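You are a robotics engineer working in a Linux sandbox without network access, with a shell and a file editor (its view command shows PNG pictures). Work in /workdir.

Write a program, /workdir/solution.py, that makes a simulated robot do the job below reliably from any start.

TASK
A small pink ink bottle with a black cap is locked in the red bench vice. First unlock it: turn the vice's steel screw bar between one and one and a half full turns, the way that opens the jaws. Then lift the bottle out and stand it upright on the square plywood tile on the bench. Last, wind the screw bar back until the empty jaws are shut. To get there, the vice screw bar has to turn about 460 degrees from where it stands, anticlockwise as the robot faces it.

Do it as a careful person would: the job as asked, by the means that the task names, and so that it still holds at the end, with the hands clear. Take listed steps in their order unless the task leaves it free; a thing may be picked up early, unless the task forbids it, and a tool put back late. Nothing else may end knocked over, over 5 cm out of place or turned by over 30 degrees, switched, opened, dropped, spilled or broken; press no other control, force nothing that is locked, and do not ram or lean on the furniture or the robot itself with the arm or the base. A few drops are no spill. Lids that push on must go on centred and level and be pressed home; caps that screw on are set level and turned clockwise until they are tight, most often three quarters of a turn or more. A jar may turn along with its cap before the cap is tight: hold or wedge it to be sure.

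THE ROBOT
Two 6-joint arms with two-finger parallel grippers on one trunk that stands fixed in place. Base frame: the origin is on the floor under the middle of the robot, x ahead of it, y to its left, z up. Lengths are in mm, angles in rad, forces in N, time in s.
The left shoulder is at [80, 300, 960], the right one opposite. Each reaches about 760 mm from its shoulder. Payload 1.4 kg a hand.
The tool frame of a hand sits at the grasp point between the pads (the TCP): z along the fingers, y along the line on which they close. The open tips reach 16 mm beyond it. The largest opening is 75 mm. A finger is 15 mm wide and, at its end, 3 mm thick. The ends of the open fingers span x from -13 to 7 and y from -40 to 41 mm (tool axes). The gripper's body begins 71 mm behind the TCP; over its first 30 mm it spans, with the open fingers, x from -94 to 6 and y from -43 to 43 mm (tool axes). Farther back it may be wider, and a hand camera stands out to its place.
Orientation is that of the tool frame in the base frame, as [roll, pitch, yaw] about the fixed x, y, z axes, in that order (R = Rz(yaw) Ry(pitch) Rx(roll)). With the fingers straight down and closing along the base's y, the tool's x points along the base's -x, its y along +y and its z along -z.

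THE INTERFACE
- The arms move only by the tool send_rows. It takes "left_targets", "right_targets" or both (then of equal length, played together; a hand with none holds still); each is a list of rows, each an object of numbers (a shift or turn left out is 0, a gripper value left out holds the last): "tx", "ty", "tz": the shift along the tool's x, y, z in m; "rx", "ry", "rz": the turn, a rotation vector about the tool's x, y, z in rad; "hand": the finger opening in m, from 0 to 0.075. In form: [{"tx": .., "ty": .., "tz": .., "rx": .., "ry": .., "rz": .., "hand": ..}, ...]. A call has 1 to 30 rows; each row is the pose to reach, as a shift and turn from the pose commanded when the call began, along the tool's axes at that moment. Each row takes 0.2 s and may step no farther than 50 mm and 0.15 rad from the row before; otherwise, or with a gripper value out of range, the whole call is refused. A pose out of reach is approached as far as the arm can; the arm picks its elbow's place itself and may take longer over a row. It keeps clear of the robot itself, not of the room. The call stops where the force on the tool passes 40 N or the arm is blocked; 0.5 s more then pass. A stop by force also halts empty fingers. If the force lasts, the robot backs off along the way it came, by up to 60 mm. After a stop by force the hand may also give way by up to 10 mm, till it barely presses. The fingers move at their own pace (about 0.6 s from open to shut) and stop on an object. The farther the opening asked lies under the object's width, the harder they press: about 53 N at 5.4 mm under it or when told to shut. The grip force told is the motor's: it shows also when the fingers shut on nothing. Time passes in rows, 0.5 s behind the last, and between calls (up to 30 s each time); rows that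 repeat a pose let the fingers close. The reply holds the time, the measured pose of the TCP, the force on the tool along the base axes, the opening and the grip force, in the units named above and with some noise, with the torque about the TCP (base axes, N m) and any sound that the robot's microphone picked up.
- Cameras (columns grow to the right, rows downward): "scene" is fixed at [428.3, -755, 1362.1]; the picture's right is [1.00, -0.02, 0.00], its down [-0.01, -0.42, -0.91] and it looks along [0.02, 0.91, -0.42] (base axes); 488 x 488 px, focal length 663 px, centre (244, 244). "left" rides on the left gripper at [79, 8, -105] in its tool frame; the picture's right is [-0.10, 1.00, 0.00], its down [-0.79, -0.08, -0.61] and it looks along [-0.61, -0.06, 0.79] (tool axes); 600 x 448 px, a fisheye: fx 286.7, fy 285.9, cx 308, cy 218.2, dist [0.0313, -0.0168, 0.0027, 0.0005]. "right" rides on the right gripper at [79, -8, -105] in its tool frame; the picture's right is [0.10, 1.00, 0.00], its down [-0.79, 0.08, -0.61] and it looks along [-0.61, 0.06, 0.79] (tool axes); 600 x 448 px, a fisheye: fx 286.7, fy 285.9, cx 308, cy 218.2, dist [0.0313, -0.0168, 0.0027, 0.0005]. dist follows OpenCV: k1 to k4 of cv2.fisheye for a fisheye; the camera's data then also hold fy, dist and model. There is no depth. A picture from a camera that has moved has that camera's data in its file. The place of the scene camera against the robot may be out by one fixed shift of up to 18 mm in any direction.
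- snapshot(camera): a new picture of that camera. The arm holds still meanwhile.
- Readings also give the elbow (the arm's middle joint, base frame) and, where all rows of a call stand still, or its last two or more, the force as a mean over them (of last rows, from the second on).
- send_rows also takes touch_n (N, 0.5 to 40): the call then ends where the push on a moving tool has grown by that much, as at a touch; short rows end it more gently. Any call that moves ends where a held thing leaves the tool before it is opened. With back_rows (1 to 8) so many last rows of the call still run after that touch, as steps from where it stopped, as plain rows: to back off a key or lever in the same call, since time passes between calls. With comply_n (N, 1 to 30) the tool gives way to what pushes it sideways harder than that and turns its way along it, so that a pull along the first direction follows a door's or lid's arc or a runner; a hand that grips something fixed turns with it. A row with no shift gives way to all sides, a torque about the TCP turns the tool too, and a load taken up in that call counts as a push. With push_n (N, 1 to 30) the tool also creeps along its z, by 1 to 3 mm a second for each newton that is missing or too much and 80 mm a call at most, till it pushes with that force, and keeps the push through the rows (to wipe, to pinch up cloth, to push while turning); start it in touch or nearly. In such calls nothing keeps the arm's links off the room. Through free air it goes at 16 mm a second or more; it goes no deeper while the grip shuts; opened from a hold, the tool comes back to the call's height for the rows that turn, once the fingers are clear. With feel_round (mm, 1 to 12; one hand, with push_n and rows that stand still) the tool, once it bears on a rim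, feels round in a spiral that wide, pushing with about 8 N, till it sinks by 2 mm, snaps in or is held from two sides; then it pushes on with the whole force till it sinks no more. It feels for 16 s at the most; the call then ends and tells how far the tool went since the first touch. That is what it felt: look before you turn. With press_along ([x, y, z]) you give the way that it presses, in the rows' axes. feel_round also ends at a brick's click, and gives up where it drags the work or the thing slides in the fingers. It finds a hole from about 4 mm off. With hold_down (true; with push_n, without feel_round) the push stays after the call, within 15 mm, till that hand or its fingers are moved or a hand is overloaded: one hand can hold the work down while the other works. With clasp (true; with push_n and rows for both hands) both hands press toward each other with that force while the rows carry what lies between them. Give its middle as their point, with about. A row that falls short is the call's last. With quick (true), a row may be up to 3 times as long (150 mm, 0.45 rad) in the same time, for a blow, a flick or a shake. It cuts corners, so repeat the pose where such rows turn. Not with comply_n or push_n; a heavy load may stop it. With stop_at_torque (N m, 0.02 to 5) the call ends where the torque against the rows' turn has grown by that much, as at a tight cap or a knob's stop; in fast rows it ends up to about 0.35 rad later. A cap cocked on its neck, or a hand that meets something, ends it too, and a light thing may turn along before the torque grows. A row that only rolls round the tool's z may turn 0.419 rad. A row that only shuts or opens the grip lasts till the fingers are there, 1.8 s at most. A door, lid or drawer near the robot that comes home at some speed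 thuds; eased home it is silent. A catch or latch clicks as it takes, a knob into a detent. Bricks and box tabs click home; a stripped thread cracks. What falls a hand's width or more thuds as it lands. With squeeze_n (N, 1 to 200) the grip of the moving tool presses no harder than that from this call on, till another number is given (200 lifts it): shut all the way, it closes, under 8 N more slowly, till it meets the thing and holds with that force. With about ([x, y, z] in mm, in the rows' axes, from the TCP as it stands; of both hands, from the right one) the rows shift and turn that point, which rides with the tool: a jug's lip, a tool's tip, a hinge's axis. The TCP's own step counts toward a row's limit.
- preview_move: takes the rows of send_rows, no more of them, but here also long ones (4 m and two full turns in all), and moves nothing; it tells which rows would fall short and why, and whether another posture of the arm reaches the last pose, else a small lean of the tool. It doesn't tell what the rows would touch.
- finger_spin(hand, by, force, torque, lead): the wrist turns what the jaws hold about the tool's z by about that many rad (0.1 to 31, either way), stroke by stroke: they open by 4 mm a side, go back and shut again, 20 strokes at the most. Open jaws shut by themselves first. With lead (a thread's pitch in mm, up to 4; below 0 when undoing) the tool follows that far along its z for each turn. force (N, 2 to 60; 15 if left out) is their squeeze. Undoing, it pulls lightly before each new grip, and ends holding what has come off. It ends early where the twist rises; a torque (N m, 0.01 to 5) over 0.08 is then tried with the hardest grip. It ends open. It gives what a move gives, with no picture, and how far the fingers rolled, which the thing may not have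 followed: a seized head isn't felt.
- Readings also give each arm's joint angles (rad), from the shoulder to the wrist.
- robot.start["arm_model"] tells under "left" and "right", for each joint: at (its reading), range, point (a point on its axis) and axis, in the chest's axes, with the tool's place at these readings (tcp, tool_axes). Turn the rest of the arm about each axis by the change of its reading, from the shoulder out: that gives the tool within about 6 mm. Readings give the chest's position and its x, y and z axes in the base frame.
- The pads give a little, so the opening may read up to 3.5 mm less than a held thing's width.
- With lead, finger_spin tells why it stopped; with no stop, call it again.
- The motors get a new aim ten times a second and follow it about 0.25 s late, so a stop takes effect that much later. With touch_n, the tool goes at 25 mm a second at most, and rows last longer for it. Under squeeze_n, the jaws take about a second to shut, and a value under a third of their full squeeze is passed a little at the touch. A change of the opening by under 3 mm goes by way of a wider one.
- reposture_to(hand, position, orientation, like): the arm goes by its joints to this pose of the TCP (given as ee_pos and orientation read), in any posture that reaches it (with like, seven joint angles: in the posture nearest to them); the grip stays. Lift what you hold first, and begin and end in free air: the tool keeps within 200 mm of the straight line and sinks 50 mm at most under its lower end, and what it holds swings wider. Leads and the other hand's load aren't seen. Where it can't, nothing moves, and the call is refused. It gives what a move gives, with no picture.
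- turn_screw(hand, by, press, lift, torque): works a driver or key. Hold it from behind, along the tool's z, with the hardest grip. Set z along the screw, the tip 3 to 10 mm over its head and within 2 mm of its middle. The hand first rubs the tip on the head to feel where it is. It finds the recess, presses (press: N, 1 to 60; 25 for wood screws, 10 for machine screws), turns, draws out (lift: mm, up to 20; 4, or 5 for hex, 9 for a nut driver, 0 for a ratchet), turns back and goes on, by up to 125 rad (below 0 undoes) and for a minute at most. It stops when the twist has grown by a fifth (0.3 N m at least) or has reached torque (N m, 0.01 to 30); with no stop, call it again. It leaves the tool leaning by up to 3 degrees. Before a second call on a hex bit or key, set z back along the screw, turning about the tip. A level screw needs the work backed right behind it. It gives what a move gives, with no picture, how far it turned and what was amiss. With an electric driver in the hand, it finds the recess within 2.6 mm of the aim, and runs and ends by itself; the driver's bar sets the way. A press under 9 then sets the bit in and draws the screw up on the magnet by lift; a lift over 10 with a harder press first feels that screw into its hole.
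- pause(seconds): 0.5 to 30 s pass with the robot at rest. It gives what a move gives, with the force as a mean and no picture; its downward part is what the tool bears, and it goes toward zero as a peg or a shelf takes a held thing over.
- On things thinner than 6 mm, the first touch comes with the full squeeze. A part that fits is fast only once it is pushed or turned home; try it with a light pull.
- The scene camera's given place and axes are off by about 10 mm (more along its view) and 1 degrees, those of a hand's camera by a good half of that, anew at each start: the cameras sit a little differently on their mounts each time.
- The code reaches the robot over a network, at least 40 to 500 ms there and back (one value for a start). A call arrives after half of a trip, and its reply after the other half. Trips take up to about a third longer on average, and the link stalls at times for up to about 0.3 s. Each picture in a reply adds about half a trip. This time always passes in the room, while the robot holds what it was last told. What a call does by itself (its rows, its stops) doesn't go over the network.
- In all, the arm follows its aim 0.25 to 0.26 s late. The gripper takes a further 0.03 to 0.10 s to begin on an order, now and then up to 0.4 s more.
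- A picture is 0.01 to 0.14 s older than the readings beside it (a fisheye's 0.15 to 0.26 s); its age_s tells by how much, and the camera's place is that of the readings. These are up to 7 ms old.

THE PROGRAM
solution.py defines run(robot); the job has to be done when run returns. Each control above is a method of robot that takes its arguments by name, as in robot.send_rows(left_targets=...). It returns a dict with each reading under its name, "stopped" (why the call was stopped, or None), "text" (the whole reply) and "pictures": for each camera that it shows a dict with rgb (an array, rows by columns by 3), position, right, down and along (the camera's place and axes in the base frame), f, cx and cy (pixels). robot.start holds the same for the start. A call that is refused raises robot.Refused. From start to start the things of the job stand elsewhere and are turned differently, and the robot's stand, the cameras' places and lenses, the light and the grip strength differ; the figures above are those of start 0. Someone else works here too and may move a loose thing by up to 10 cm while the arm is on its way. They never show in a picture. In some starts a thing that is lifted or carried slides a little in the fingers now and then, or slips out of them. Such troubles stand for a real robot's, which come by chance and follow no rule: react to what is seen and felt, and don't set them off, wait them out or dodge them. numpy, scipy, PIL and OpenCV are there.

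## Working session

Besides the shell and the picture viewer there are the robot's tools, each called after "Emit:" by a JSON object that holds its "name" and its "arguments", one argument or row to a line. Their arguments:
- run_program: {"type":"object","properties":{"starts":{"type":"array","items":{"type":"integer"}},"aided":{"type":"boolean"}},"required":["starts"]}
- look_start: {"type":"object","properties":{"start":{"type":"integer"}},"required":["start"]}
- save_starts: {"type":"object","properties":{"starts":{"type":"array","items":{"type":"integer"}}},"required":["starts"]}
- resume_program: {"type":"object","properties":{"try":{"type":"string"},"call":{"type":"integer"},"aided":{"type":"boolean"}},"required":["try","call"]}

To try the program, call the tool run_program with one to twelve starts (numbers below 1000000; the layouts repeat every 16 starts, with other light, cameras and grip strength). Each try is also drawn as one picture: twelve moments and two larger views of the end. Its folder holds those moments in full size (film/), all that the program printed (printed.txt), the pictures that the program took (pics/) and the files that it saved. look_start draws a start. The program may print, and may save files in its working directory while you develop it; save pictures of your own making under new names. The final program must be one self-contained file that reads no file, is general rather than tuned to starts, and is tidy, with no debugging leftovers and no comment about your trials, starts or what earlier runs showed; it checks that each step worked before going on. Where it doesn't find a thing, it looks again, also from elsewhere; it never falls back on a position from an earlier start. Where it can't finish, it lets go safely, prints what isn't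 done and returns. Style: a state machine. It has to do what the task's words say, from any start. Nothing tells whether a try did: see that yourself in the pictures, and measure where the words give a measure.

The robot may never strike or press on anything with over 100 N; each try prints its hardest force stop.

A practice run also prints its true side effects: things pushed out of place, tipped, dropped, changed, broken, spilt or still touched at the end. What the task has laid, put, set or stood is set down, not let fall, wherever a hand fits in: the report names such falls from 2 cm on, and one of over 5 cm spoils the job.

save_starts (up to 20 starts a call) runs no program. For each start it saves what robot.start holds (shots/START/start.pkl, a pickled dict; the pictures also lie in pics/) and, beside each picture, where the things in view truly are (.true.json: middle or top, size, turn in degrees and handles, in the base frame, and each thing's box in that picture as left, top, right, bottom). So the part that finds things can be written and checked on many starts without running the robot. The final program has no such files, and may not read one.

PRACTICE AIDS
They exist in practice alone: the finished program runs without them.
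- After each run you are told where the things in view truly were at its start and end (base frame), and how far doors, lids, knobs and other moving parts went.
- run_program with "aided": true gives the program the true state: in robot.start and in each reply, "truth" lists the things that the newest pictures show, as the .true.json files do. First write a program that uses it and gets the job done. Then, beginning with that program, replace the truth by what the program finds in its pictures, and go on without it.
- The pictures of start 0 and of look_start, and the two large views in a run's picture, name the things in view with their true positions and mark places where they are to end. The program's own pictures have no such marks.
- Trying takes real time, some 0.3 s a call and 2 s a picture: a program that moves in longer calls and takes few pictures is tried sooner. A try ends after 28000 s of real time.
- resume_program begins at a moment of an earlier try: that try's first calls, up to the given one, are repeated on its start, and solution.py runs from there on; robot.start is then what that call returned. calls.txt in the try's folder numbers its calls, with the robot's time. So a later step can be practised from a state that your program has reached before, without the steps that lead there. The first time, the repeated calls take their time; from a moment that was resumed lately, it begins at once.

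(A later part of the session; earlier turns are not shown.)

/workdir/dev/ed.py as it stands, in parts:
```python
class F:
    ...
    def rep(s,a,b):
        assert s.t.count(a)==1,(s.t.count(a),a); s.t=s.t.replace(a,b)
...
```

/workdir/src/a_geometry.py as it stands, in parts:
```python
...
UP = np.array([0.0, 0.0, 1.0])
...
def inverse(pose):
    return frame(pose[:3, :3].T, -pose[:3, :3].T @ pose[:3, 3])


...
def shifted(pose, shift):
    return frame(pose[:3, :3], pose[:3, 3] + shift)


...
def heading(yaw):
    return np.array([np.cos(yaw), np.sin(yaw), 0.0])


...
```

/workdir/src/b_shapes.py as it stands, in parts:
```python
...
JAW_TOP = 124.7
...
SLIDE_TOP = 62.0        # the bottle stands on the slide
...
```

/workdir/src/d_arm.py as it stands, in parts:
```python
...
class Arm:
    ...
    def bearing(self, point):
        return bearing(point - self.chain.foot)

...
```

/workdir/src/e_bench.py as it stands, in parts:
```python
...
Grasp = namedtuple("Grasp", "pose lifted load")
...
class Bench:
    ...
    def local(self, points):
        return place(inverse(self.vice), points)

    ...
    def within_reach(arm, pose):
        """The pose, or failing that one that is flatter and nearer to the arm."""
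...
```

```bash
cd /workdir && cat src/z_job.py; cat dev/build.sh; cat dev/lf.py; cat dev/noshut.py; cat dev/ed.py
```

```text
# ---------------------------------------------------------------- the job

UNLOCK_TURN = 460 * DEG
STROKE_END = 92 * DEG       # the hand's roll at which a stroke ends
HUB_OPENING = 55.0
MOST_OFF = 34               # the farthest from the tile's middle that the bottle is stood


class Job:
    """The state machine. Each state is a method that returns the next state.

    When all goes well they follow in this order; a failed check leads back to an earlier one.
        find_vice, survey, unlock (stroke by stroke), check_unlocked,
        find_bottle, find_tile, take_stock, plan, pick, carry, check_tile, aim, set_down,
        check_placed, take_stock, shut (stroke by stroke), check_shut, check_placed, take_stock
    """

    def __init__(self, robot):
        self.robot = robot
        self.errors = ArmErrors()
        self.arms = [Arm(robot, side, self.errors) for side in ("left", "right")]
        self.arm = None         # the arm that is out; the other one is parked
        self.winder = None      # the arm that turns the bar
        self.bench = None
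        self.taker = None       # the arm that is to stand the bottle on the tile
        self.allowance = 0      # how far from the tile's middle it may do so
        self.lost_tile = False
        self.unlocked = self.placed = self.jaws_shut = False

    def run(self):
        state, visits = self.find_vice, Counter()
        patience = {self.unlock: 12, self.take_stock: 16, self.carry: 20, self.shut: 45}
        try:
            self.calibrate_cameras()
            while state:
                visits[state] += 1
                if visits[state] > patience.get(state, 8):
                    raise Trouble(f"too many attempts at {state.__name__}")
                if sum(arm.stops for arm in self.arms) > 10:
                    raise Trouble("the arms keep being stopped")
                state = state()
        except (Trouble, self.robot.Refused) as trouble:
            steps = {"unlock the vice": self.unlocked, "stand the bottle on the tile": self.placed,
                     "shut the vice": self.jaws_shut}
            undone = "; ".join(step for step, done in steps.items() if not done)
            print(f"Stopped: {trouble}. Not done: {undone}.")
            self.let_go()
        self.use(None)

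    # ------------------------------------------------------------ what the states share

    def use(self, arm):
        """Make that arm the one that is out."""
        if self.arm not in (arm, None):
            self.travel(self.arm.stance(np.sign(self.arm.chain.foot[1]) * 20 * DEG))
        self.arm = arm

    def nearest_arms(self, point):
        return sorted(self.arms, key=lambda arm: arm.distance(point))

    def travel(self, goal):
        arm, goal = self.arm, Bench.within_reach(self.arm, goal)
        arm.move(*self.bench.route(arm, goal) if self.bench else arm.way(arm.pose, goal), step=35)

    def calibrate_cameras(self):
        """Park both arms, and find how each camera sits from its view of the fingers."""
        for arm in self.arms:
            arm.move(arm.stance(arm.bearing(arm.pose[:3, 3])), step=30, opening=Arm.WIDE)
            views, mount = [arm.picture()], None
            for yaw in (20, 40, 30):
                arm.move(arm.stance(np.sign(arm.chain.foot[1]) * yaw * DEG), step=35)
                views.append(arm.picture())
                mount = find_mount(views, Arm.WIDE)
                if mount is not None:
                    arm.mount = mount
                    break

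    def register(self, view, gap_spread=0.3):
        """Correct a view's pose by the vice in it; gives the fit, or None if there is none."""
        bench, fits = self.bench, []
        for rough in (False, True):
            fits.append(fit_vice(view, bench.vice, bench.gap, bench.bar_angle, gap_spread, rough))
            if fits[-1].share > 0.8:
                break
        fit = max(fits, key=lambda each: each.matched)
        if fit.matched < 120 or fit.share < 0.6:
            return None
        view.pose = bench.vice @ inverse(fit.pose) @ view.pose
        return fit

    def look(self):
        """A picture by the hand; where it shows the vice, it tells where the hand truly is."""
        arm, view = self.arm, self.arm.look()
        if arm.load is not None:
            view.hide(place(arm.pose @ arm.load, BOTTLE_BODY.corners), 4)
        fit = self.register(view)
        if fit:
            arm.learn(view.pose, 4 * fit.covariance[:6, :6])
            view.pose = arm.pose @ arm.mount
        return view

    def look_at(self, arm, target, height=230):
        self.use(arm)
        self.travel(Bench.vantage(arm, target, height))
        if arm.opening < Arm.WIDE - 5:
            arm.grip(Arm.WIDE)
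        return self.look()

    def look_at_vice(self, arm, height=210):
        return self.look_at(arm, place(self.bench.vice, [-self.bench.gap, 0, SLIDE_TOP]), height)

    def look_from_scene(self):
        self.use(None)
        view = View(self.robot.snapshot(camera="scene")["pictures"]["scene"])
        if self.bench:
            self.register(view)
        return view

    def bench_points(self):
        """Points from whose views the bench can be searched."""
        points = place(self.bench.vice, box_corners([110], (300, 550, 120, -100), [0]))
        return [point for point in points if self.nearest_arms(point)[0].distance(point) < 850]

    def let_go(self):
        """Put down whatever is held, open the hand and draw it back."""
        arm = self.arm
        if arm is not None:
            if arm.load is not None:
                arm.sink(160)
            arm.grip(HUB_OPENING)
            arm.move(backed(arm.pose, 50, 15))

    # ------------------------------------------------------------ the vice

    def find_vice(self):
        def views():
            yield self.look_from_scene()
            for yaw, arm in itertools.product((0, 35 * DEG, -35 * DEG), self.arms):
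                self.use(arm)
                self.travel(arm.stance(yaw))
                yield arm.look()

        fit = next(filter(None, map(find_vice, views())), None)
        if fit is None:
            raise Trouble("the vice is nowhere to be seen")
        self.bench = Bench(frame(rotation(bearing(fit.pose[:3, 0]) * UP),
                                 np.r_[fit.pose[:2, 3], BENCH_HEIGHT]))
        self.winder = max(self.arms, key=self.bench.winding_ease)
        return self.survey

    def survey(self):
        """See the vice from close by, and how its bar stands."""
        for height in (210, 150, 270):
            view = self.look_at_vice(self.winder, height)
            angle = find_bar_angle(view, self.bench.vice, self.bench.gap)
            if angle is not None and self.errors.knows(self.winder.chain):
                self.bench.bar_angle = wrapped(angle, np.pi)
                self.bench.turn_bar(0.0)
                self.bench.bottle = self.bench.between_jaws
                return self.unlock
        raise Trouble("the screw bar can't be made out")

    def bar_surprise(self, view):
        """How much farther the bar has turned than is thought, or None if it isn't seen."""
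        angle = find_bar_angle(view, self.bench.vice, self.bench.gap)
        return None if angle is None else wrapped(angle - self.bench.bar_angle, np.pi)

    def hub_pose(self, rolls, back=0.0):
        pose = self.bench.at_hub(self.winder, rolls, back)
        if pose is None:
            raise Trouble("the screw bar is out of reach")
        return pose

    def stroke(self, turn):
        """Grip the bar at its hub and turn it by up to half a turn; tell by how much it stuck."""
        arm, bench = self.winder, self.bench
        ahead = np.sign(turn) * 12 * DEG
        roll = ahead + wrapped(TURN / 4 - bench.bar_angle - ahead, np.pi)
        turn = np.clip(turn, roll - STROKE_END, roll + STROKE_END)

        self.use(arm)
        ready = self.hub_pose([roll, STROKE_END, -STROKE_END], 27)
        if np.linalg.norm(arm.pose[:3, 3] - ready[:3, 3]) > 25:
            self.travel(self.hub_pose([np.copysign(60 * DEG, roll)], 70))
            self.look()
            arm.move(self.hub_pose([arm.joints[5], roll], 27))
        arm.roll(roll - arm.joints[5])
        arm.move(self.hub_pose([roll], 27), opening=HUB_OPENING)
        surprise = self.bar_surprise(self.look())
        if surprise is not None and abs(surprise) > 20 * DEG:
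            bench.turn_bar(surprise)
            return 0.0

        pose = self.hub_pose([roll, roll - turn])
        arm.move(pose, step=10)
        arm.settle(pose, 3)
        arm.grip(0)
        stuck = 0.0
        if abs(arm.opening - 2 * HUB_RADIUS - 2) < 6:
            done = -arm.roll(-turn, 0.35 if bench.gap > 4 else 0.15)
            bench.turn_bar(done)
            roll, stuck = roll - done, abs(turn - done)
        arm.grip(HUB_OPENING)
        arm.move(self.hub_pose([roll, STROKE_END, -STROKE_END], 27), step=14)
        return stuck

    def check_bar(self):
        """Draw back from the hub and see how far the bar has come; gives the view."""
        self.arm.move(self.hub_pose([self.arm.joints[5]], 65))
        for height in (210, 150, 270):
            view = self.look_at_vice(self.winder, height)
            surprise = self.bar_surprise(view)
            if surprise is not None:
                self.bench.turn_bar(surprise)
                return view
        raise Trouble("the screw bar can't be made out")

    def unlock(self):
        self.stroke(UNLOCK_TURN - self.bench.turned)
        return self.unlock if UNLOCK_TURN - self.bench.turned > 12 * DEG else self.check_unlocked

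    def check_unlocked(self):
        self.check_bar()
        if abs(UNLOCK_TURN - self.bench.turned) > 25 * DEG:
            return self.unlock
        self.unlocked = True
        return self.find_bottle

    def shut(self):
        self.stroke(-self.bench.gap / SCREW_LEAD * TURN - 10 * DEG)
        return self.shut if self.bench.gap > 0.5 else self.check_shut

    def check_shut(self):
        """The jaws are shut if they look it and the bar goes no farther."""
        self.check_bar()
        before = self.bench.turned
        self.stroke(-30 * DEG)
        fit = self.register(self.check_bar(), 4)
        if before - self.bench.turned > 15 * DEG:
            return self.check_shut
        if fit and fit.gap > 5:
            raise Trouble("the screw bar goes no farther, though the jaws are open")
        self.jaws_shut = True
        return self.check_placed

    # ------------------------------------------------------------ the bottle

    def find_bottle(self):
        bench = self.bench

        def views():
            if bench.bottle_in_vice:
                yield self.look_at_vice(self.arm)
            yield self.look_at(self.arm, np.r_[bench.bottle[:2, 3], BENCH_HEIGHT], 280)
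            yield self.look_from_scene()
            for point in self.bench_points():
                yield self.look_at(self.nearest_arms(point)[0], point, 300)
            for arm in self.arms:
                yield self.look_at_vice(arm, 280)

        for view in views():
            found = bench.see_bottle(view)
            if found.score > BOTTLE_SEEN:
                bench.bottle = found.pose
                return self.find_tile
        raise Trouble("the bottle is nowhere to be seen")

    def see_tile(self, view, around, span):
        """Note where the tile is, if the view shows it."""
        found = self.bench.see_tile(view, around, span)
        if found.score > TILE_SEEN:
            self.bench.tile = found.pose
        return found.score > TILE_SEEN

    def find_tile(self):
        bench = self.bench

        def places():
            if bench.tile is not None:
                yield bench.tile[:3, 3]
            found = bench.see_tile(self.look_from_scene(), np.array([600, 0]), 450)
            if found.score > TILE_SEEN:
                yield found.pose[:3, 3]
            yield from self.bench_points()

        for rank, height in ((0, 270), (1, 200)):
            for point in places():
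                arm = self.nearest_arms(point)[rank]
                if arm.distance(point) < 900 and self.see_tile(self.look_at(arm, point, height),
                                                               point, 220):
                    return self.take_stock
        raise Trouble("the tile is nowhere to be seen")

    def take_stock(self):
        """With the bottle and the tile both seen, tell what is left to do."""
        bench = self.bench
        self.placed = (bench.bottle_stands
                       and bench.off_tile(place(bench.bottle, BOTTLE_BASE)) < self.allowance)
        if not self.placed:
            return self.plan
        self.allowance = MOST_OFF
        return None if self.jaws_shut else self.shut

    def plan(self):
        """Choose the arm that lifts the bottle and the one that stands it on the tile."""
        bench, tile = self.bench, self.bench.tile[:3, 3]
        load = inverse(holding(hand_axes(0, 29 * DEG), COLLAR_GRIP, 0))
        givers, choices = [arm for arm in self.arms if bench.grasp(arm)], []
        for taker in self.arms:
            stand = bench.stand(taker, load, tile, MOST_OFF)
            for giver in givers if stand else ():
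                cost = max(stand.short, 13) + 8 * (taker is not giver) + taker.distance(tile) / 100
                choices.append((cost, giver, taker, stand.short))
        if not choices:
            raise Trouble("the bottle or the tile is out of reach")
        _, giver, self.taker, short = min(choices, key=lambda choice: choice[0])
        self.allowance = min(max(short + 6, 18, self.allowance + 3), MOST_OFF)
        view = self.look_at(giver, tile - 70 * heading(giver.bearing(tile)), 290)
        self.see_tile(view, tile, 150)
        bench.see_bare_spots(view)
        if giver is not self.taker and not bench.spare_spots(giver, self.taker):
            raise Trouble("there is no room to pass the bottle from hand to hand")
        return self.pick

    def pick(self):
        """Close in on the bottle, looking again on the way, and lift it by its collar."""
        arm, bench = self.arm, self.bench
        for back in (None, 70, 35):
            if back is None:
                view = self.look_at(arm, place(bench.bottle, -30 * UP), 190)
            else:
                self.travel(backed(grasp.pose, back, 15))
                view = self.look()
            if back is None or not bench.bottle_in_vice:
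                found = bench.see_bottle(view)
                if found.score < BOTTLE_SEEN:
                    return self.find_bottle
                bench.bottle = found.pose
            grasp = bench.grasp(arm)
            if grasp is None:
                return self.plan
        arm.move(backed(grasp.pose, 25, 10), opening=34)
        arm.settle(backed(grasp.pose, 25, 10))
        arm.move(backed(grasp.pose, 2, 3), step=8)
        arm.settle(grasp.pose)
        arm.grip(0)
        if abs(arm.opening - 2 * COLLAR_RADIUS) > 4:
            arm.grip(40)
            arm.move(backed(grasp.pose, 60, 20))
            return self.find_bottle
        arm.load = grasp.load
        arm.move(grasp.lifted, step=12)
        arm.settle(grasp.lifted, 5)
        return self.carry

    def still_held(self):
        """See how the bottle sits in the fingers; if it is gone, draw the open hand away."""
        arm = self.arm
        view, guess = arm.look(), arm.pose @ arm.load
        freedoms = np.kron(np.diag([5, 6 * DEG]), guess[:3, :3].T)[:5]
        guesses = [shifted(guess, -slip * guess[:3, 2]) for slip in (0, 8, 16)]
        found = fit_bottle(view, guesses, freedoms)
        self.bench.bottle = guess
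        if arm.opening < 4:
            arm.load = None
            arm.move(backed(arm.pose, 60, 30), opening=Arm.WIDE)
        elif found.score > BOTTLE_SEEN:
            self.bench.bottle = refine_bottle(view, found.pose, [6] * 3 + [8 * DEG] * 3)
            arm.load = inverse(arm.pose) @ self.bench.bottle
        return arm.load is not None

    def choose_stand(self):
        """The pose that stands the bottle on the tile, or else where it can be gripped anew."""
        arm, bench = self.arm, self.bench
        spots = [(bench.tile[:3, 3], self.allowance)] if arm is self.taker else []
        for spot, short in spots + [(spot, 16) for spot in bench.spare_spots(arm, self.taker)]:
            stand = bench.stand(arm, arm.load, spot, short)
            if stand:
                return stand.pose
        raise Trouble("there is no place in reach to stand the bottle")

    def carry(self):
        """Bring the bottle to just before its place."""
        arm, bench = self.arm, self.bench
        if not self.still_held():
            return self.find_bottle
        base = place(bench.bottle, BOTTLE_BASE)
        on_flat = bench.on_top(base, 25) and not MOST_OFF < bench.off_tile(base) < 62
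        if arm.opening < 1.5 * COLLAR_RADIUS and on_flat and bench.bottle[2, 2] > np.cos(15 * DEG):
            return self.set_down    # it hangs by its nozzle and needs a new grip
        goal = self.choose_stand()
        if not arm.carry(bench.way_over(arm, shifted(goal, -50 * heading(bearing(goal[:3, 2]))))):
            return self.carry
        return self.check_tile if arm is self.taker and self.allowance else self.aim

    def check_tile(self):
        """See whether the tile still lies before the hand; if it is gone, put the bottle aside."""
        arm, bench, tile = self.arm, self.bench, self.bench.tile
        seen = self.see_tile(self.look(), tile[:3, 3], 130)
        if not seen:
            before, yaw = arm.pose, bearing(arm.pose[:3, 2])
            aside = shifted(before, 75 * heading(yaw + TURN / 4) - 60 * heading(yaw))
            if not arm.carry(bench.way_over(arm, aside)):
                return self.carry
            seen = self.see_tile(self.look(), tile[:3, 3], 130)
            if not arm.carry(bench.way_over(arm, before)):
                return self.carry
        if not seen and not self.lost_tile:
            self.lost_tile, self.allowance = True, 0
            return self.carry
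        if bench.off_tile(tile[:3, 3]) > 22:
            return self.carry
        bench.tile = tile   # a view from above is truer than a flat one
        return self.aim

    def aim(self):
        """Bring the bottle, as it now sits in the fingers, to just over its place."""
        arm = self.arm
        if not self.still_held():
            return self.find_bottle
        above = self.bench.within_reach(arm, shifted(self.choose_stand(), 18 * UP))
        if np.linalg.norm(above[:3, 3] - arm.pose[:3, 3]) > 85:
            return self.carry
        arm.settle(shifted(arm.pose, (above[2, 3] + 9 - arm.pose[2, 3]) * UP), 4)
        arm.move(above, step=8)
        arm.settle(above, 2.5)
        return self.set_down

    def set_down(self):
        """Lower the bottle until it is borne, and let go only if it is upright."""
        arm = self.arm
        if not arm.sink(45):
            return self.carry
        if not self.still_held():
            return self.find_bottle
        if not self.bench.bottle_stands:
            return self.carry
        arm.grip(45)
        arm.load = None
        arm.move(backed(arm.pose, 60, 15), step=12)
        return self.check_placed

    def check_placed(self):
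        """See whether the bottle stands on the tile; this is done again at the very end."""
        bench, self.placed = self.bench, False
        view = self.look_at(self.arm, np.r_[bench.bottle[:2, 3], BENCH_HEIGHT + 20])
        found = bench.see_bottle(view)
        if found.score < BOTTLE_SEEN:
            return self.find_bottle
        bench.bottle = found.pose
        return self.take_stock if self.see_tile(view, bench.tile[:3, 3], 150) else self.find_tile


def run(robot):
    Job(robot).run()
cd /workdir; cat src/[a-z]_*.py > solution.py; [ "$1" = final ] || cat dev/wrap.py $2 >> solution.py; python3 -m py_compile solution.py
from lib import *
import sys,re,os
rows=[]
for d in sorted(sum([glob.glob('/workdir/runs/'+p) for p in sys.argv[1:]],[])):
    s=int(d.split('start')[1]); V=truth(s)[0]; t=open(d+'/printed.txt').read()
    m=re.search(r"== carry.*\n  \[\d+.\] \('bottle', (\[.*?\]), (\d+)",t)
    if not m: continue
    p=place(inverse(V),eval(m[1])); rows.append((s,p[0]+23.3,p[1],p[2]-47.5-JAW_TOP,int(m[2])))
A=np.array(rows); print(len(A),'x from gap middle, y, base over jaw, tilt'); print(np.percentile(A[:,1:],[0,10,50,90,100],axis=0).T)
Job.shut = lambda self: None
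class F:
    def __init__(s,n):
        import glob; s.p=glob.glob(f'/workdir/src/{n}_*.py')[0] if len(n)==1 else n; s.t=open(s.p).read()
    def __enter__(s): return s
    def __exit__(s,e,*a):
        if e is None: open(s.p,'w').write(s.t)
    def rep(s,a,b):
        assert s.t.count(a)==1,(s.t.count(a),a); s.t=s.t.replace(a,b)
    def cut(s,a,b,new):
        i=s.t.index(a); j=s.t.index(b,i) if b else len(s.t); s.t=s.t[:i]+new+s.t[j:]
```

```bash
cd /workdir && cat src/d_arm.py; ls runs | tail -30
```

```text
# ---------------------------------------------------------------- moving

class Trouble(Exception):
    """A step did not work."""


class Chain:
    """Kinematics of one arm, as its motors read."""

    def __init__(self, start, side):
        model, chest = start["arm_model"][side], np.array(start["chest position"])
        limits = np.array(model["range"])
        self.used = np.flatnonzero(limits[:, 1] > limits[:, 0])
        self.low, self.high = limits[self.used].T
        self.rest = np.array(model["at"])[self.used]
        self.points = np.array(model["point"])[self.used] + chest
        self.axes = unit(np.array(model["axis"])[self.used])
        self.tool = frame(Rotation.from_matrix(np.array(model["tool_axes"]).T).as_matrix(),
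                          model["tcp"] + chest)
        self.foot = self.points[0] * [1, 1, 0]
        upper_arm, forearm = unit(np.diff(self.points[1:4], axis=0))
        self.low[2] = self.rest[2] - np.arccos(upper_arm @ forearm) + 0.2  # elbow not straight

    def forward(self, joints):
        """The tool's pose and its Jacobian."""
        motion, axes, points = np.eye(4), [], []
        for axis, point, angle in zip(self.axes, self.points, joints - self.rest):
            axes.append(motion[:3, :3] @ axis)
            points.append(place(motion, point))
            turn = rotation(axis * angle)
            motion = motion @ frame(turn, point - turn @ point)
        pose = motion @ self.tool
        return pose, np.c_[np.cross(axes, pose[:3, 3] - points), axes].T

    def solve(self, pose, joints=None):
        """Joint angles that come nearest to a pose, and whether they reach it."""
        if joints is None:
            swing = bearing(place(pose, [-44, 0, -166]) - self.foot) * self.axes[0, 2]
            joints = np.array([swing, 0.6, 1.6, 0, TURN / 4, 0])
        weights = np.array([1, 1, 1, 300, 300, 300.0])
        for _ in range(16):
            reached, jacobian = self.forward(joints)
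            miss, jacobian = weights * twist_between(reached, pose), weights[:, None] * jacobian
            if np.linalg.norm(miss) < 0.3:
                return joints, True
            step = np.linalg.solve(jacobian.T @ jacobian + 50 * np.eye(6), jacobian.T @ miss)
            joints = np.clip(joints + step / max(1, 2 * np.abs(step).max()), self.low, self.high)
        return joints, False


class ArmErrors:
    """How far the hands truly lie from their readings: a Gaussian process fed by pictures.

    It has an offset for each joint, a shift of each arm and tool, an error of the vice's
    assumed pose that both arms share, and a remainder that changes with the posture.
    """

    JOINT_SPREAD = np.array([1, 1.3, 1.3, 3, 2, 3.5]) * DEG
    LOCAL_SPREAD = np.array([1.5, 1.5, 2, 0.25 * DEG, 0.25 * DEG, 0.25 * DEG])
    NOISE = np.array([0.4, 0.4, 0.4, 0.1 * DEG, 0.1 * DEG, 0.1 * DEG])

    def __init__(self):
        self.sightings = []

    def _describe(self, chain, joints):
        pose, jacobian = chain.forward(joints)
        jacobian[:3] -= chain.forward(chain.rest)[1][:3]
        own = np.hstack([jacobian * self.JOINT_SPREAD, 3 * np.eye(6, 3),
                         np.kron(np.diag([2, 0.3 * DEG]), pose[:3, :3])])
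        shared = np.c_[np.eye(6, 3) * [30, 30, 8],
                       3 * DEG * np.r_[np.cross(UP, pose[:3, 3]), UP]]
        return chain, joints, own, shared

    def _covariance(self, first, second):
        total = first[3] @ second[3].T
        if first[0] is second[0]:
            nearness = np.exp(-np.linalg.norm(first[1] - second[1]))
            total = total + first[2] @ second[2].T + nearness * np.diag(self.LOCAL_SPREAD ** 2)
        return total

    def learn(self, chain, joints, error, noise):
        self.sightings.append((self._describe(chain, joints), error, noise))
        gram = np.block([[self._covariance(a, b) + (a is b) * (noise + np.diag(self.NOISE ** 2))
                          for b, _, _ in self.sightings] for a, _, noise in self.sightings])
        self.weights = np.linalg.solve(gram, np.concatenate([s[1] for s in self.sightings]))

    def predict(self, chain, joints):
        if not self.sightings:
            return np.zeros(6)
        here = self._describe(chain, joints)
        return np.hstack([self._covariance(here, s[0]) for s in self.sightings]) @ self.weights

    def knows(self, chain):
        return any(description[0] is chain for description, _, _ in self.sightings)


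class Arm:
    """One arm and its camera. Poses given to it and told by it are true ones."""

    WIDE = 75.0
    STICTION = np.array([3, 10, 6, 4, 3, 2]) / 1000   # a joint trails its command by about this
    MOST_LEAD = np.array([15, 35, 30, 40, 30, 30]) / 1000

    def __init__(self, robot, side, errors):
        self.robot, self.side, self.errors = robot, side, errors
        self.chain = Chain(robot.start, side)
        self._read(robot.start)
        self.command = self.reading
        self.nominal_mount = inverse(self.reading) @ View(robot.start["pictures"][side]).pose
        self.mount = self.nominal_mount
        self.load = None    # the bottle's pose in the tool frame while it is held
        self.stops = 0

    def _read(self, reply):
        def value(name):
            return np.array(reply[f"{self.side}_{name}"])

        self.reading = frame(Rotation.from_euler("xyz", value("orientation")).as_matrix(),
                             value("ee_pos"))
        self.joints = value("joint angles")[self.chain.used]
        self.opening = float(value("finger_gap"))

    @property
    def pose(self):
        return nudged(self.reading, self.errors.predict(self.chain, self.joints))

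    def bearing(self, point):
        return bearing(point - self.chain.foot)

    def distance(self, point):
        return np.hypot(*(point - self.chain.foot)[:2])

    def stance(self, yaw):
        """A pose drawn back and high, from which the arm can swing anywhere."""
        return frame(hand_axes(yaw, 58 * DEG),
                     self.chain.foot + 310 * heading(yaw) + (BENCH_HEIGHT + 230) * UP)

    def _posture(self, pose):
        """The tool's and the joints' readings with the tool truly at a pose, and its reach."""
        joints, reached = self.chain.solve(
            nudged(pose, -self.errors.predict(self.chain, self.joints)))
        for _ in range(2):
            reading = nudged(pose, -self.errors.predict(self.chain, joints))
            joints, reached = self.chain.solve(reading, joints)
        return reading, joints, reached

    def reaches(self, pose, margin=0.03):
        _, joints, reached = self._posture(pose)
        return reached and np.minimum(joints - self.chain.low,
                                      self.chain.high - joints).min() > margin

    def way(self, start, end):
        """Poses that lead to the end: straight if the arm can, else with joints turning evenly."""
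        poses = steps_between(start, end, 30)
        if all(self.reaches(pose, 0) for pose in poses):
            return poses
        passed = np.linspace(self._posture(start)[1], self._posture(end)[1], len(poses) + 1)
        return [nudged(self.chain.forward(joints)[0], self.errors.predict(self.chain, joints))
                for joints in passed[1:]]

    def _send(self, commands, opening=None):
        """Play commanded poses, one a row, and tell whether all of them were played."""
        for first in range(0, len(commands), 30):
            batch, rows = commands[first:first + 30], []
            for command in batch:
                change = twist_between(np.eye(4), inverse(self.command) @ command)
                values = np.r_[change[:3] / 1000, change[3:]].tolist()
                rows.append(dict(zip(("tx", "ty", "tz", "rx", "ry", "rz"), values)))
                if opening is not None:
                    rows[-1]["hand"] = opening / 1000
            reply = self.robot.send_rows(**{f"{self.side}_targets": rows})
            self._read(reply)
            if reply["stopped"] or any("out of reach" in name for name in reply):
                self._halt(reply)
                return False
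            self.command = batch[-1]
        return True

    def _halt(self, reply):
        """After rows that were cut short, make the present pose the commanded one."""
        self.command = self.reading
        if reply["stopped"]:
            self.stops += 1
        else:
            self._read(self.robot.reposture_to(
                hand=self.side, position=reply[f"{self.side}_ee_pos"],
                orientation=reply[f"{self.side}_orientation"],
                like=reply[f"{self.side}_joint angles"]))

    def _glide(self, goals, step, opening=None):
        commands = [self.command]
        for goal in goals:
            commands += steps_between(commands[-1], goal, step)
        return self._send(commands[1:] + commands[-1:], opening)

    def move(self, *poses, step=20.0, opening=None):
        """Go through the poses in straight lines, step mm a row."""
        return self._glide([self._posture(pose)[0] for pose in poses], step, opening)

    def carry(self, poses):
        """Go through the poses bit by bit, making up for sag; tell whether the grip held."""
        opening = self.opening
        for first in range(0, len(poses), 2):
            sag = np.clip(self.command[2, 3] - self.reading[2, 3], 0, 12)
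            leg = [shifted(pose, sag * UP) if self.reaches(shifted(pose, sag * UP), 0) else pose
                   for pose in poses[first:first + 2]]
            if not self.move(*leg, step=25) or self.opening < opening - 3:
                return False
        return True

    def roll(self, angle, step=0.35):
        """Turn the hand about its fingers' axis, step rad a row; tell how far it went."""
        start, parts = self.reading, np.linspace(0, angle, int(abs(angle) / step) + 2)
        commands = [self.command @ frame(rotation(part * UP), 0) for part in parts[1:]]
        self._send(commands + commands[-1:])
        return angle + wrapped(bearing((inverse(start) @ self.reading)[:3, 0]) - angle)

    def settle(self, pose, tolerance=1.8):
        """Make up for what friction and sag leave between the tool and a pose close by."""
        goal = self._posture(pose)[0]
        for _ in range(3):
            miss = twist_between(self.reading, goal)
            if not tolerance < np.linalg.norm(miss[:3]) < 30:
                return
            jacobian = self.chain.forward(self.joints)[1]
            way = np.clip(np.linalg.solve(jacobian, miss) / 0.003, -1, 1)
            lead = np.linalg.solve(jacobian, twist_between(self.reading, self.command))
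            lead += way * np.maximum(self.STICTION - np.sign(way) * lead, 0)
            lead = np.clip(lead, -self.MOST_LEAD, self.MOST_LEAD)
            self._glide([nudged(goal, jacobian @ lead)], 6)

    def sink(self, depth):
        """Go down until the tool no longer follows, and ease off; tell whether it came to that."""
        for step in range(int(depth / 7) + 3):
            height = self.reading[2, 3]
            moved = self._glide([shifted(self.command, -7 * UP)], 3)
            if not moved or (step > 2 and height - self.reading[2, 3] < 2):
                self._glide([self.reading], 6)
                return True
        return False

    def grip(self, opening):
        self._send([self.command] * 4, opening)

    def picture(self):
        """A new picture, its pose being the camera's in the tool frame."""
        view = View(self.robot.snapshot(camera=self.side)["pictures"][self.side])
        self.reading = view.pose @ inverse(self.nominal_mount)
        view.pose = self.mount
        return view

    def look(self):
        """A new picture, with the hand itself masked."""
        view = self.picture()
        for side in (1, -1):
            view.hide(finger(np.vstack([FINGER_OUTLINE, FINGER_ROOT]), side, self.opening), 5)
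        width = max(45, self.opening / 2 + 28)
        view.hide(box_corners((-90, 7), (-width, width), (-100, -55)), 5)
        view.pose = self.pose @ self.mount
        return view

    def learn(self, camera, covariance):
        """Take in where the camera truly is; covariance is that of a twist about the camera."""
        tool = camera @ inverse(self.mount)
        lever = np.eye(6)
        lever[:3, 3:] = np.cross(np.eye(3), tool[:3, 3] - camera[:3, 3]).T
        self.errors.learn(self.chain, self.joints, twist_between(self.reading, tool),
                          lever @ covariance @ lever.T)


024_start139
024_start141
024_start142
024_start143
025_start117
025_start149
025_start152
025_start156
025_start157
025_start165
025_start168
025_start173
026_start200
026_start201
026_start202
026_start203
026_start204
026_start205
026_start206
026_start207
027_start208
027_start209
027_start210
027_start211
027_start212
027_start213
027_start214
027_start215
028_start202
028_start208
```

```bash
cd /workdir && cat src/b_shapes.py | head -110; cat dev/wrap.py; cat dev/show.sh dev/seq.sh dev/held.sh
```

```text
# ---------------------------------------------------------------- shapes

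BENCH_HEIGHT = 900.0
TILE_SIDE, TILE_HEIGHT = 90.0, 9.0

# The vice's frame lies on the bench under the fixed jaw's face; x points away from the bar.
BAR_AHEAD = 73.5        # from the moving jaw's face to the plane in which the bar turns
SCREW_HEIGHT = 46.0
BAR_HALF_LENGTH, BAR_RADIUS, HUB_RADIUS = 80.0, 5.0, 14.4
SCREW_LEAD = 6.0        # jaw travel for one turn
JAW_TOP = 124.7
BENCH_EDGE, BENCH_END = -40.0, -250.0   # the vice is bolted on near the front right corner
SLIDE_TOP = 62.0        # the bottle stands on the slide

# The bottle's frame lies in the middle of the cap's collar, where it is gripped; z is up.
BOTTLE_RADIUS, BOTTLE_HEIGHT = 19.3, 95.0
COLLAR_RADIUS, COLLAR_HEIGHT = 10.1, 68.0
BOTTLE_BASE = -COLLAR_HEIGHT * UP
LABEL_FOOT, LABEL_TOP, CAP_FOOT = 11.3, 50.7, 61.8
BOTTLE_PROFILE = np.array([(0, 18), (2, BOTTLE_RADIUS), (52, BOTTLE_RADIUS), (56, 16.3),
                           (61, COLLAR_RADIUS), (74, COLLAR_RADIUS), (75, 5.9),
                           (BOTTLE_HEIGHT, 4.3)])
CLAMPED_GAP = 39.0

# A finger's outline as its camera sees it: tool x, distance from the pad, tool z.
FINGER_OUTLINE = np.array([[-31.6, 0.9, -17.0], [-5.2, 0.0, 13.1], [6.8, 0.1, 13.6],
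                           [6.8, 2.8, 13.6], [7.0, 7.5, -13.6], [7.1, 19.3, -42.0]])
FINGER_ROOT = np.array([[7.0, 26.0, -60.0], [7.0, 3.0, -60.0], [-60.0, 3.0, -48.0],
                        [-60.0, 26.0, -60.0]])

NOTHING, RED, OTHER = range(3)


class Solid:
    """A convex body spanned by two rings with equally many corners."""

    def __init__(self, ring_a, ring_b, colour, slides=False):
        ring_a, ring_b = np.asarray(ring_a, float), np.asarray(ring_b, float)
        self.colour, self.slides = colour, slides
        self.corners = np.vstack([ring_a, ring_b])
        self.planes = np.unique(ConvexHull(self.corners).equations.round(6), axis=0)
        starts = np.vstack([ring_a, ring_b, ring_a])
        ends = np.vstack([np.roll(ring_a, 1, 0), np.roll(ring_b, 1, 0), ring_b])
        points, tangents = [], []
        for start, end in zip(starts, ends):
            count = int(np.linalg.norm(end - start) / 3.5) + 1
            points.append(start + np.outer((np.arange(count) + 0.5) / count, end - start))
            tangents.append(np.tile(unit(end - start), (count, 1)))
        self.points, self.tangents = np.vstack(points), np.vstack(tangents)


def cone(start, end, start_radius, end_radius, colour, slides=False):
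    axis = unit(np.subtract(end, start))
    first = unit(np.cross(axis, [0.6, 0.5, 0.3]))
    angles = np.arange(20) * TURN / 20
    ring = np.outer(np.cos(angles), first) + np.outer(np.sin(angles), np.cross(axis, first))
    return Solid(start + start_radius * ring, end + end_radius * ring, colour, slides)


def box_corners(*ranges):
    return np.array(list(itertools.product(*ranges)), float)


def bar_direction(angle):
    """Angle 0 points to the right of one who faces the vice, and it grows anticlockwise."""
    return np.array([0.0, -np.cos(angle), np.sin(angle)])


def bar_middle(gap):
    return np.array([-gap - BAR_AHEAD, 0.0, SCREW_HEIGHT])


def vice_solids(gap, bar_angle):
    def prism(profile, half_width, colour, slides=False):
        profile = [(-gap - x if slides else x, z) for x, z in profile]
        rings = [[(x, y, z) for x, z in profile] for y in (-half_width, half_width)]
        return Solid(*rings, colour, slides)

    def oblong(x0, x1, z0, z1):
        return [(x0, z0), (x1, z0), (x1, z1), (x0, z1)]

    corners = [(103.1, 66.3, 0), (11.5, 66.3, 0), (11.5, -66.3, 0), (103.1, -66.3, 0)]
    foot = np.array([corner + 18.1 * heading((side + step / 4) * TURN / 4)
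                     for side, corner in enumerate(corners) for step in range(5)])
    hub, half_bar = bar_middle(gap), BAR_HALF_LENGTH * bar_direction(bar_angle)
    solids = [
        Solid(foot, foot + 12.2 * UP, RED),
        prism([(10.7, 12.2), (116.9, 12.2), (116.9, 66.7), (61.5, 74.7), (10.7, 74.7)], 37.6, RED),
        prism([(10.7, 74.7), (61.5, 74.7), (37.4, 103.1), (10.7, 103.1)], 37.6, RED),
        prism(oblong(10.7, 37.4, 103.1, JAW_TOP), 37.6, RED),
        prism([(8, 30.7), (55.5, 30.7), (55.5, 70.4), (41, 98.2), (8, 98.2)], 35.7, RED, True),
        prism([(8, 98.2), (41, 98.2), (34.3, JAW_TOP), (8, JAW_TOP)], 35.7, RED, True),
        prism(oblong(-gap - 8, 10.7, 28.1, SLIDE_TOP), 21.1, OTHER),
        cone(hub + [18, 0, 0], hub - [14, 0, 0], HUB_RADIUS, HUB_RADIUS, OTHER, True),
        cone(hub - half_bar, hub + half_bar, BAR_RADIUS, BAR_RADIUS, OTHER, True)]
    for slides in (False, True):
        solids += [prism(oblong(8.3, 25.2, 97.9, JAW_TOP), 70.9, RED, slides),
                   prism(oblong(0, 8.3, 102.3, 124.4), 71.6, OTHER, slides)]
    return solids


def block(xs, ys, zs):
    return Solid(*(box_corners(xs, ys, [z]) for z in zs), OTHER)


BENCH_TOP = block((BENCH_EDGE - 4, 800), (-1200, 1200), (-100, 0))
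TILE = block(*[(-TILE_SIDE / 2, TILE_SIDE / 2)] * 2, (-TILE_HEIGHT, 0))
BOTTLE_BODY = cone(BOTTLE_BASE, -8 * UP, BOTTLE_RADIUS, BOTTLE_RADIUS, OTHER)
BOTTLE_CAP = cone(-8 * UP, BOTTLE_BASE + BOTTLE_HEIGHT * UP, COLLAR_RADIUS, 6, OTHER)



# ---- development only: record every call
import pickle as _pickle, time as _time
class _Recorder:
    def __init__(self, robot):
        self._robot = robot; self.start = self.last = robot.start; self.Refused = robot.Refused
        self.log = [('start', {}, robot.start)]
    def __getattr__(self, name):
        def call(**k):
            r = getattr(self._robot, name)(**k); self.log.append((name, k, r))
            if 'time_s' in r: self.last = r
            odd = {a: b for a, b in r.items() if not a.startswith(('left_', 'right_', 'chest', 'stops so')) and 'allow a turn' not in a and a not in ('text', 'truth', 'pictures', 'time_s', 'taken') and b}
            if odd: print(f'  !![{len(self.log) - 1}]', str(odd)[:220])
            elif name == 'snapshot': print(f'  [{len(self.log) - 1}{k["camera"][0]}]', *[(t['name'][-6:], t['centre'], t.get('tilt')) for t in r.get('truth', []) if t['name'][-4:] in ('tile', 'ttle')])
            return r
        return call
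def _spy(owner, name, show):
    f = owner[name] if isinstance(owner, dict) else getattr(owner, name)
    def g(*a, **k):
        r = f(*a, **k); t = show(r, *a)
        if t: print('     ', name, *t)
        return r
    g.__name__ = name
    owner.update({name: g}) if isinstance(owner, dict) else setattr(owner, name, g)
def _state(name):
    f = getattr(Job, name)
    def g(self):
        print('==', name, 't', self.robot.last['time_s'], 'cpu', round(_time.process_time()), self.bench and ('turned', round(self.bench.turned / DEG)), self.arm and self.arm.side)
        return f(self)
    g.__name__ = name; setattr(Job, name, g)
_D = np.array([1, 1, 1, DEG, DEG, DEG])
def _P(p): return None if p is None else (p[:3, 3].round(1).tolist(), 'yaw', round(bearing(p[:3, 2]) / DEG), 'pitch', round(-np.arcsin(np.clip(p[2, 2], -1, 1)) / DEG, 1).item())
def _L(B): return None if B is None else (B[:3, 3].round(1).tolist(), 'pitch', round(np.arctan2(-B[2, 2], -B[0, 2]) / DEG), 'roll', round(B[1, 2] / DEG))
for _n in 'find_vice survey unlock check_unlocked find_bottle find_tile take_stock plan pick lift carry check_tile aim set_down check_placed shut check_shut finish'.split():
    if hasattr(Job, _n): _state(_n)
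_spy(globals(), 'fit_vice', lambda r, v, pose, *a: (r.matched, round(r.share, 2), 'gap', round(r.gap, 1), (twist_between(v.pose, pose @ inverse(r.pose) @ v.pose) / _D).round(1)))
_spy(globals(), 'find_tile', lambda r, *a: (round(float(r.score), 2), r.pose is not None and r.pose[:3, 3].round()))
_spy(Bench, 'see_bottle', lambda r, *a: (round(float(r.score), 2), _P(r.pose)))
_spy(Bench, 'grasp', lambda r, b, arm, *a: (arm.side, r and _P(r.pose)))
_spy(Bench, 'stand', lambda r, b, arm, *a: (arm.side, r and (_P(r.pose), r.short)))
_spy(Job, 'bar_surprise', lambda r, *a: (r and round(r / DEG),))
_spy(Job, 'still_held', lambda r, j: (j.arm.opening, _L(j.arm.load)))
_spy(Arm, 'settle', lambda r, a, pose, *_: ((twist_between(pose, a.pose) / _D).round(1), 'z', a.pose[2, 3].round(1)))
_spy(Arm, 'grip', lambda r, a, o: o == 0 and (a.opening, _P(a.pose)))
_spy(Arm, 'roll', lambda r, a, t, *_: a.opening < 40 and (round(t / DEG), round(r / DEG), a.opening, a.robot.last[a.side + '_moment']))
_spy(Arm, 'sink', lambda r, a, d: (r, _P(a.pose), 'base', a.load is not None and place(a.pose @ a.load, BOTTLE_BASE).round(1)))
_tiles = []
def _st(r, b, view, around, span):
    _tiles.append(dict(i=len(_R[0].log) - 1, pose=view.pose, free=np.packbits(view.free > 0.5), vice=b.vice, tile=b.tile, around=around, span=span, score=r.score))
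_spy(Bench, 'see_tile', _st)
_spy(Bench, 'route', lambda r, b, arm, goal: (lambda c: c < 25 and (len(r), round(c)))(b.clearance(r, np.vstack([HAND_POINTS, finger_points(arm.opening)]), b.bottle)))
_R = []
_run = run
def run(robot):
    np.set_printoptions(suppress=True, linewidth=200, precision=2)
    r = _Recorder(robot); _R.append(r)
    try: _run(r)
    finally:
        if not hasattr(type(robot), 'replay'): _pickle.dump(r.log, open('log.pkl', 'wb')); _pickle.dump(_tiles, open('tiles.pkl', 'wb')); print(' ' * 3000)
# show.sh RUN [from-state]
sed -n "/== ${2:-find_bottle}/,\$p" /workdir/runs/$1/printed.txt | grep -v '^ *$' | sed "s/'//g; s/, / /g; s/\.0\b//g" | cut -c1-150
for r in /workdir/runs/$1*; do echo "$(basename $r): $(grep -a '^==\|^Stopped\|!!' $r/printed.txt | awk '{print ($1=="==")?$2:($1=="Stopped:")?$0:$1}' | uniq -c | awk '{n=$1; $1=""; printf "%s%s", $0, (n>1?"*"n:"")}' | sed 's/find_vice survey //; s/check_/c_/g; s/find_/f_/g')"; done
for r in /workdir/runs/$1*; do echo "$(basename $r): $(grep -a 'still_held\|== pick' $r/printed.txt | sed "s/== pick.*/|/; s/ *still_held //; s/'pitch', /p/; s/'roll', /r/; s/[][(),]//g" | awk '{ if ($1=="|") printf " || "; else printf "[%.0f x%.0f z%.0f %s] ", $1,$2,$4,$5 }')"; done
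```

```bash
cd /workdir && export OMP_NUM_THREADS=1 && sh dev/seq.sh 028 && sh dev/held.sh 028 && cd dev && python3 - <<'E'
from ed import F
with F('e') as f:
    f.rep('''        toward = heading(arm.bearing(self.bottle[:3, 3]))
        if self.bottle_in_vice:
            lift, span = (JAW_TOP - SLIDE_TOP + 18) * UP, 40
''','''        toward, off_jaw = heading(arm.bearing(self.bottle[:3, 3])), np.zeros(3)
        if self.bottle_in_vice:
            lift, span = (JAW_TOP - SLIDE_TOP + 18) * UP, 40
            off_jaw = (2 - self.gap / 2 - self.local(self.bottle[:3, 3])[0]) * self.vice[:3, 0]
''')
    f.rep('''                return Grasp(pose, shifted(pose, lift), inverse(in_hand))
''','''                lifted = self.within_reach(arm, shifted(pose, lift + off_jaw))
                return Grasp(pose, lifted, inverse(in_hand))
''')
E
cd .. && sh dev/build.sh dev dev/noshut.py && cd dev && python3 lf.py '019*' '02[0-5]*' '028*'
```

```text
028_start202:  unlock*3 c_unlocked f_bottle f_tile take_stock plan pick carry c_tile aim set_down c_placed take_stock
028_start208:  unlock*3 c_unlocked f_bottle f_tile take_stock plan pick carry c_tile aim set_down c_placed take_stock
028_start202:  || [20 x3 z2 p23] [20 x2 z1 p24] [20 x3 z1 p23] 
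028_start208:  || [19 x2 z2 p24] [19 x3 z1 p25] [19 x3 z2 p23] 
54 x from gap middle, y, base over jaw, tilt
[[-10.2  -8.2  -6.2  -2.6   6.8]
 [-15.   -2.    0.    1.4   5.7]
 [-62.2 -11.5  13.8  16.8  18.8]
 [  0.    0.    1.    1.    3. ]]
```

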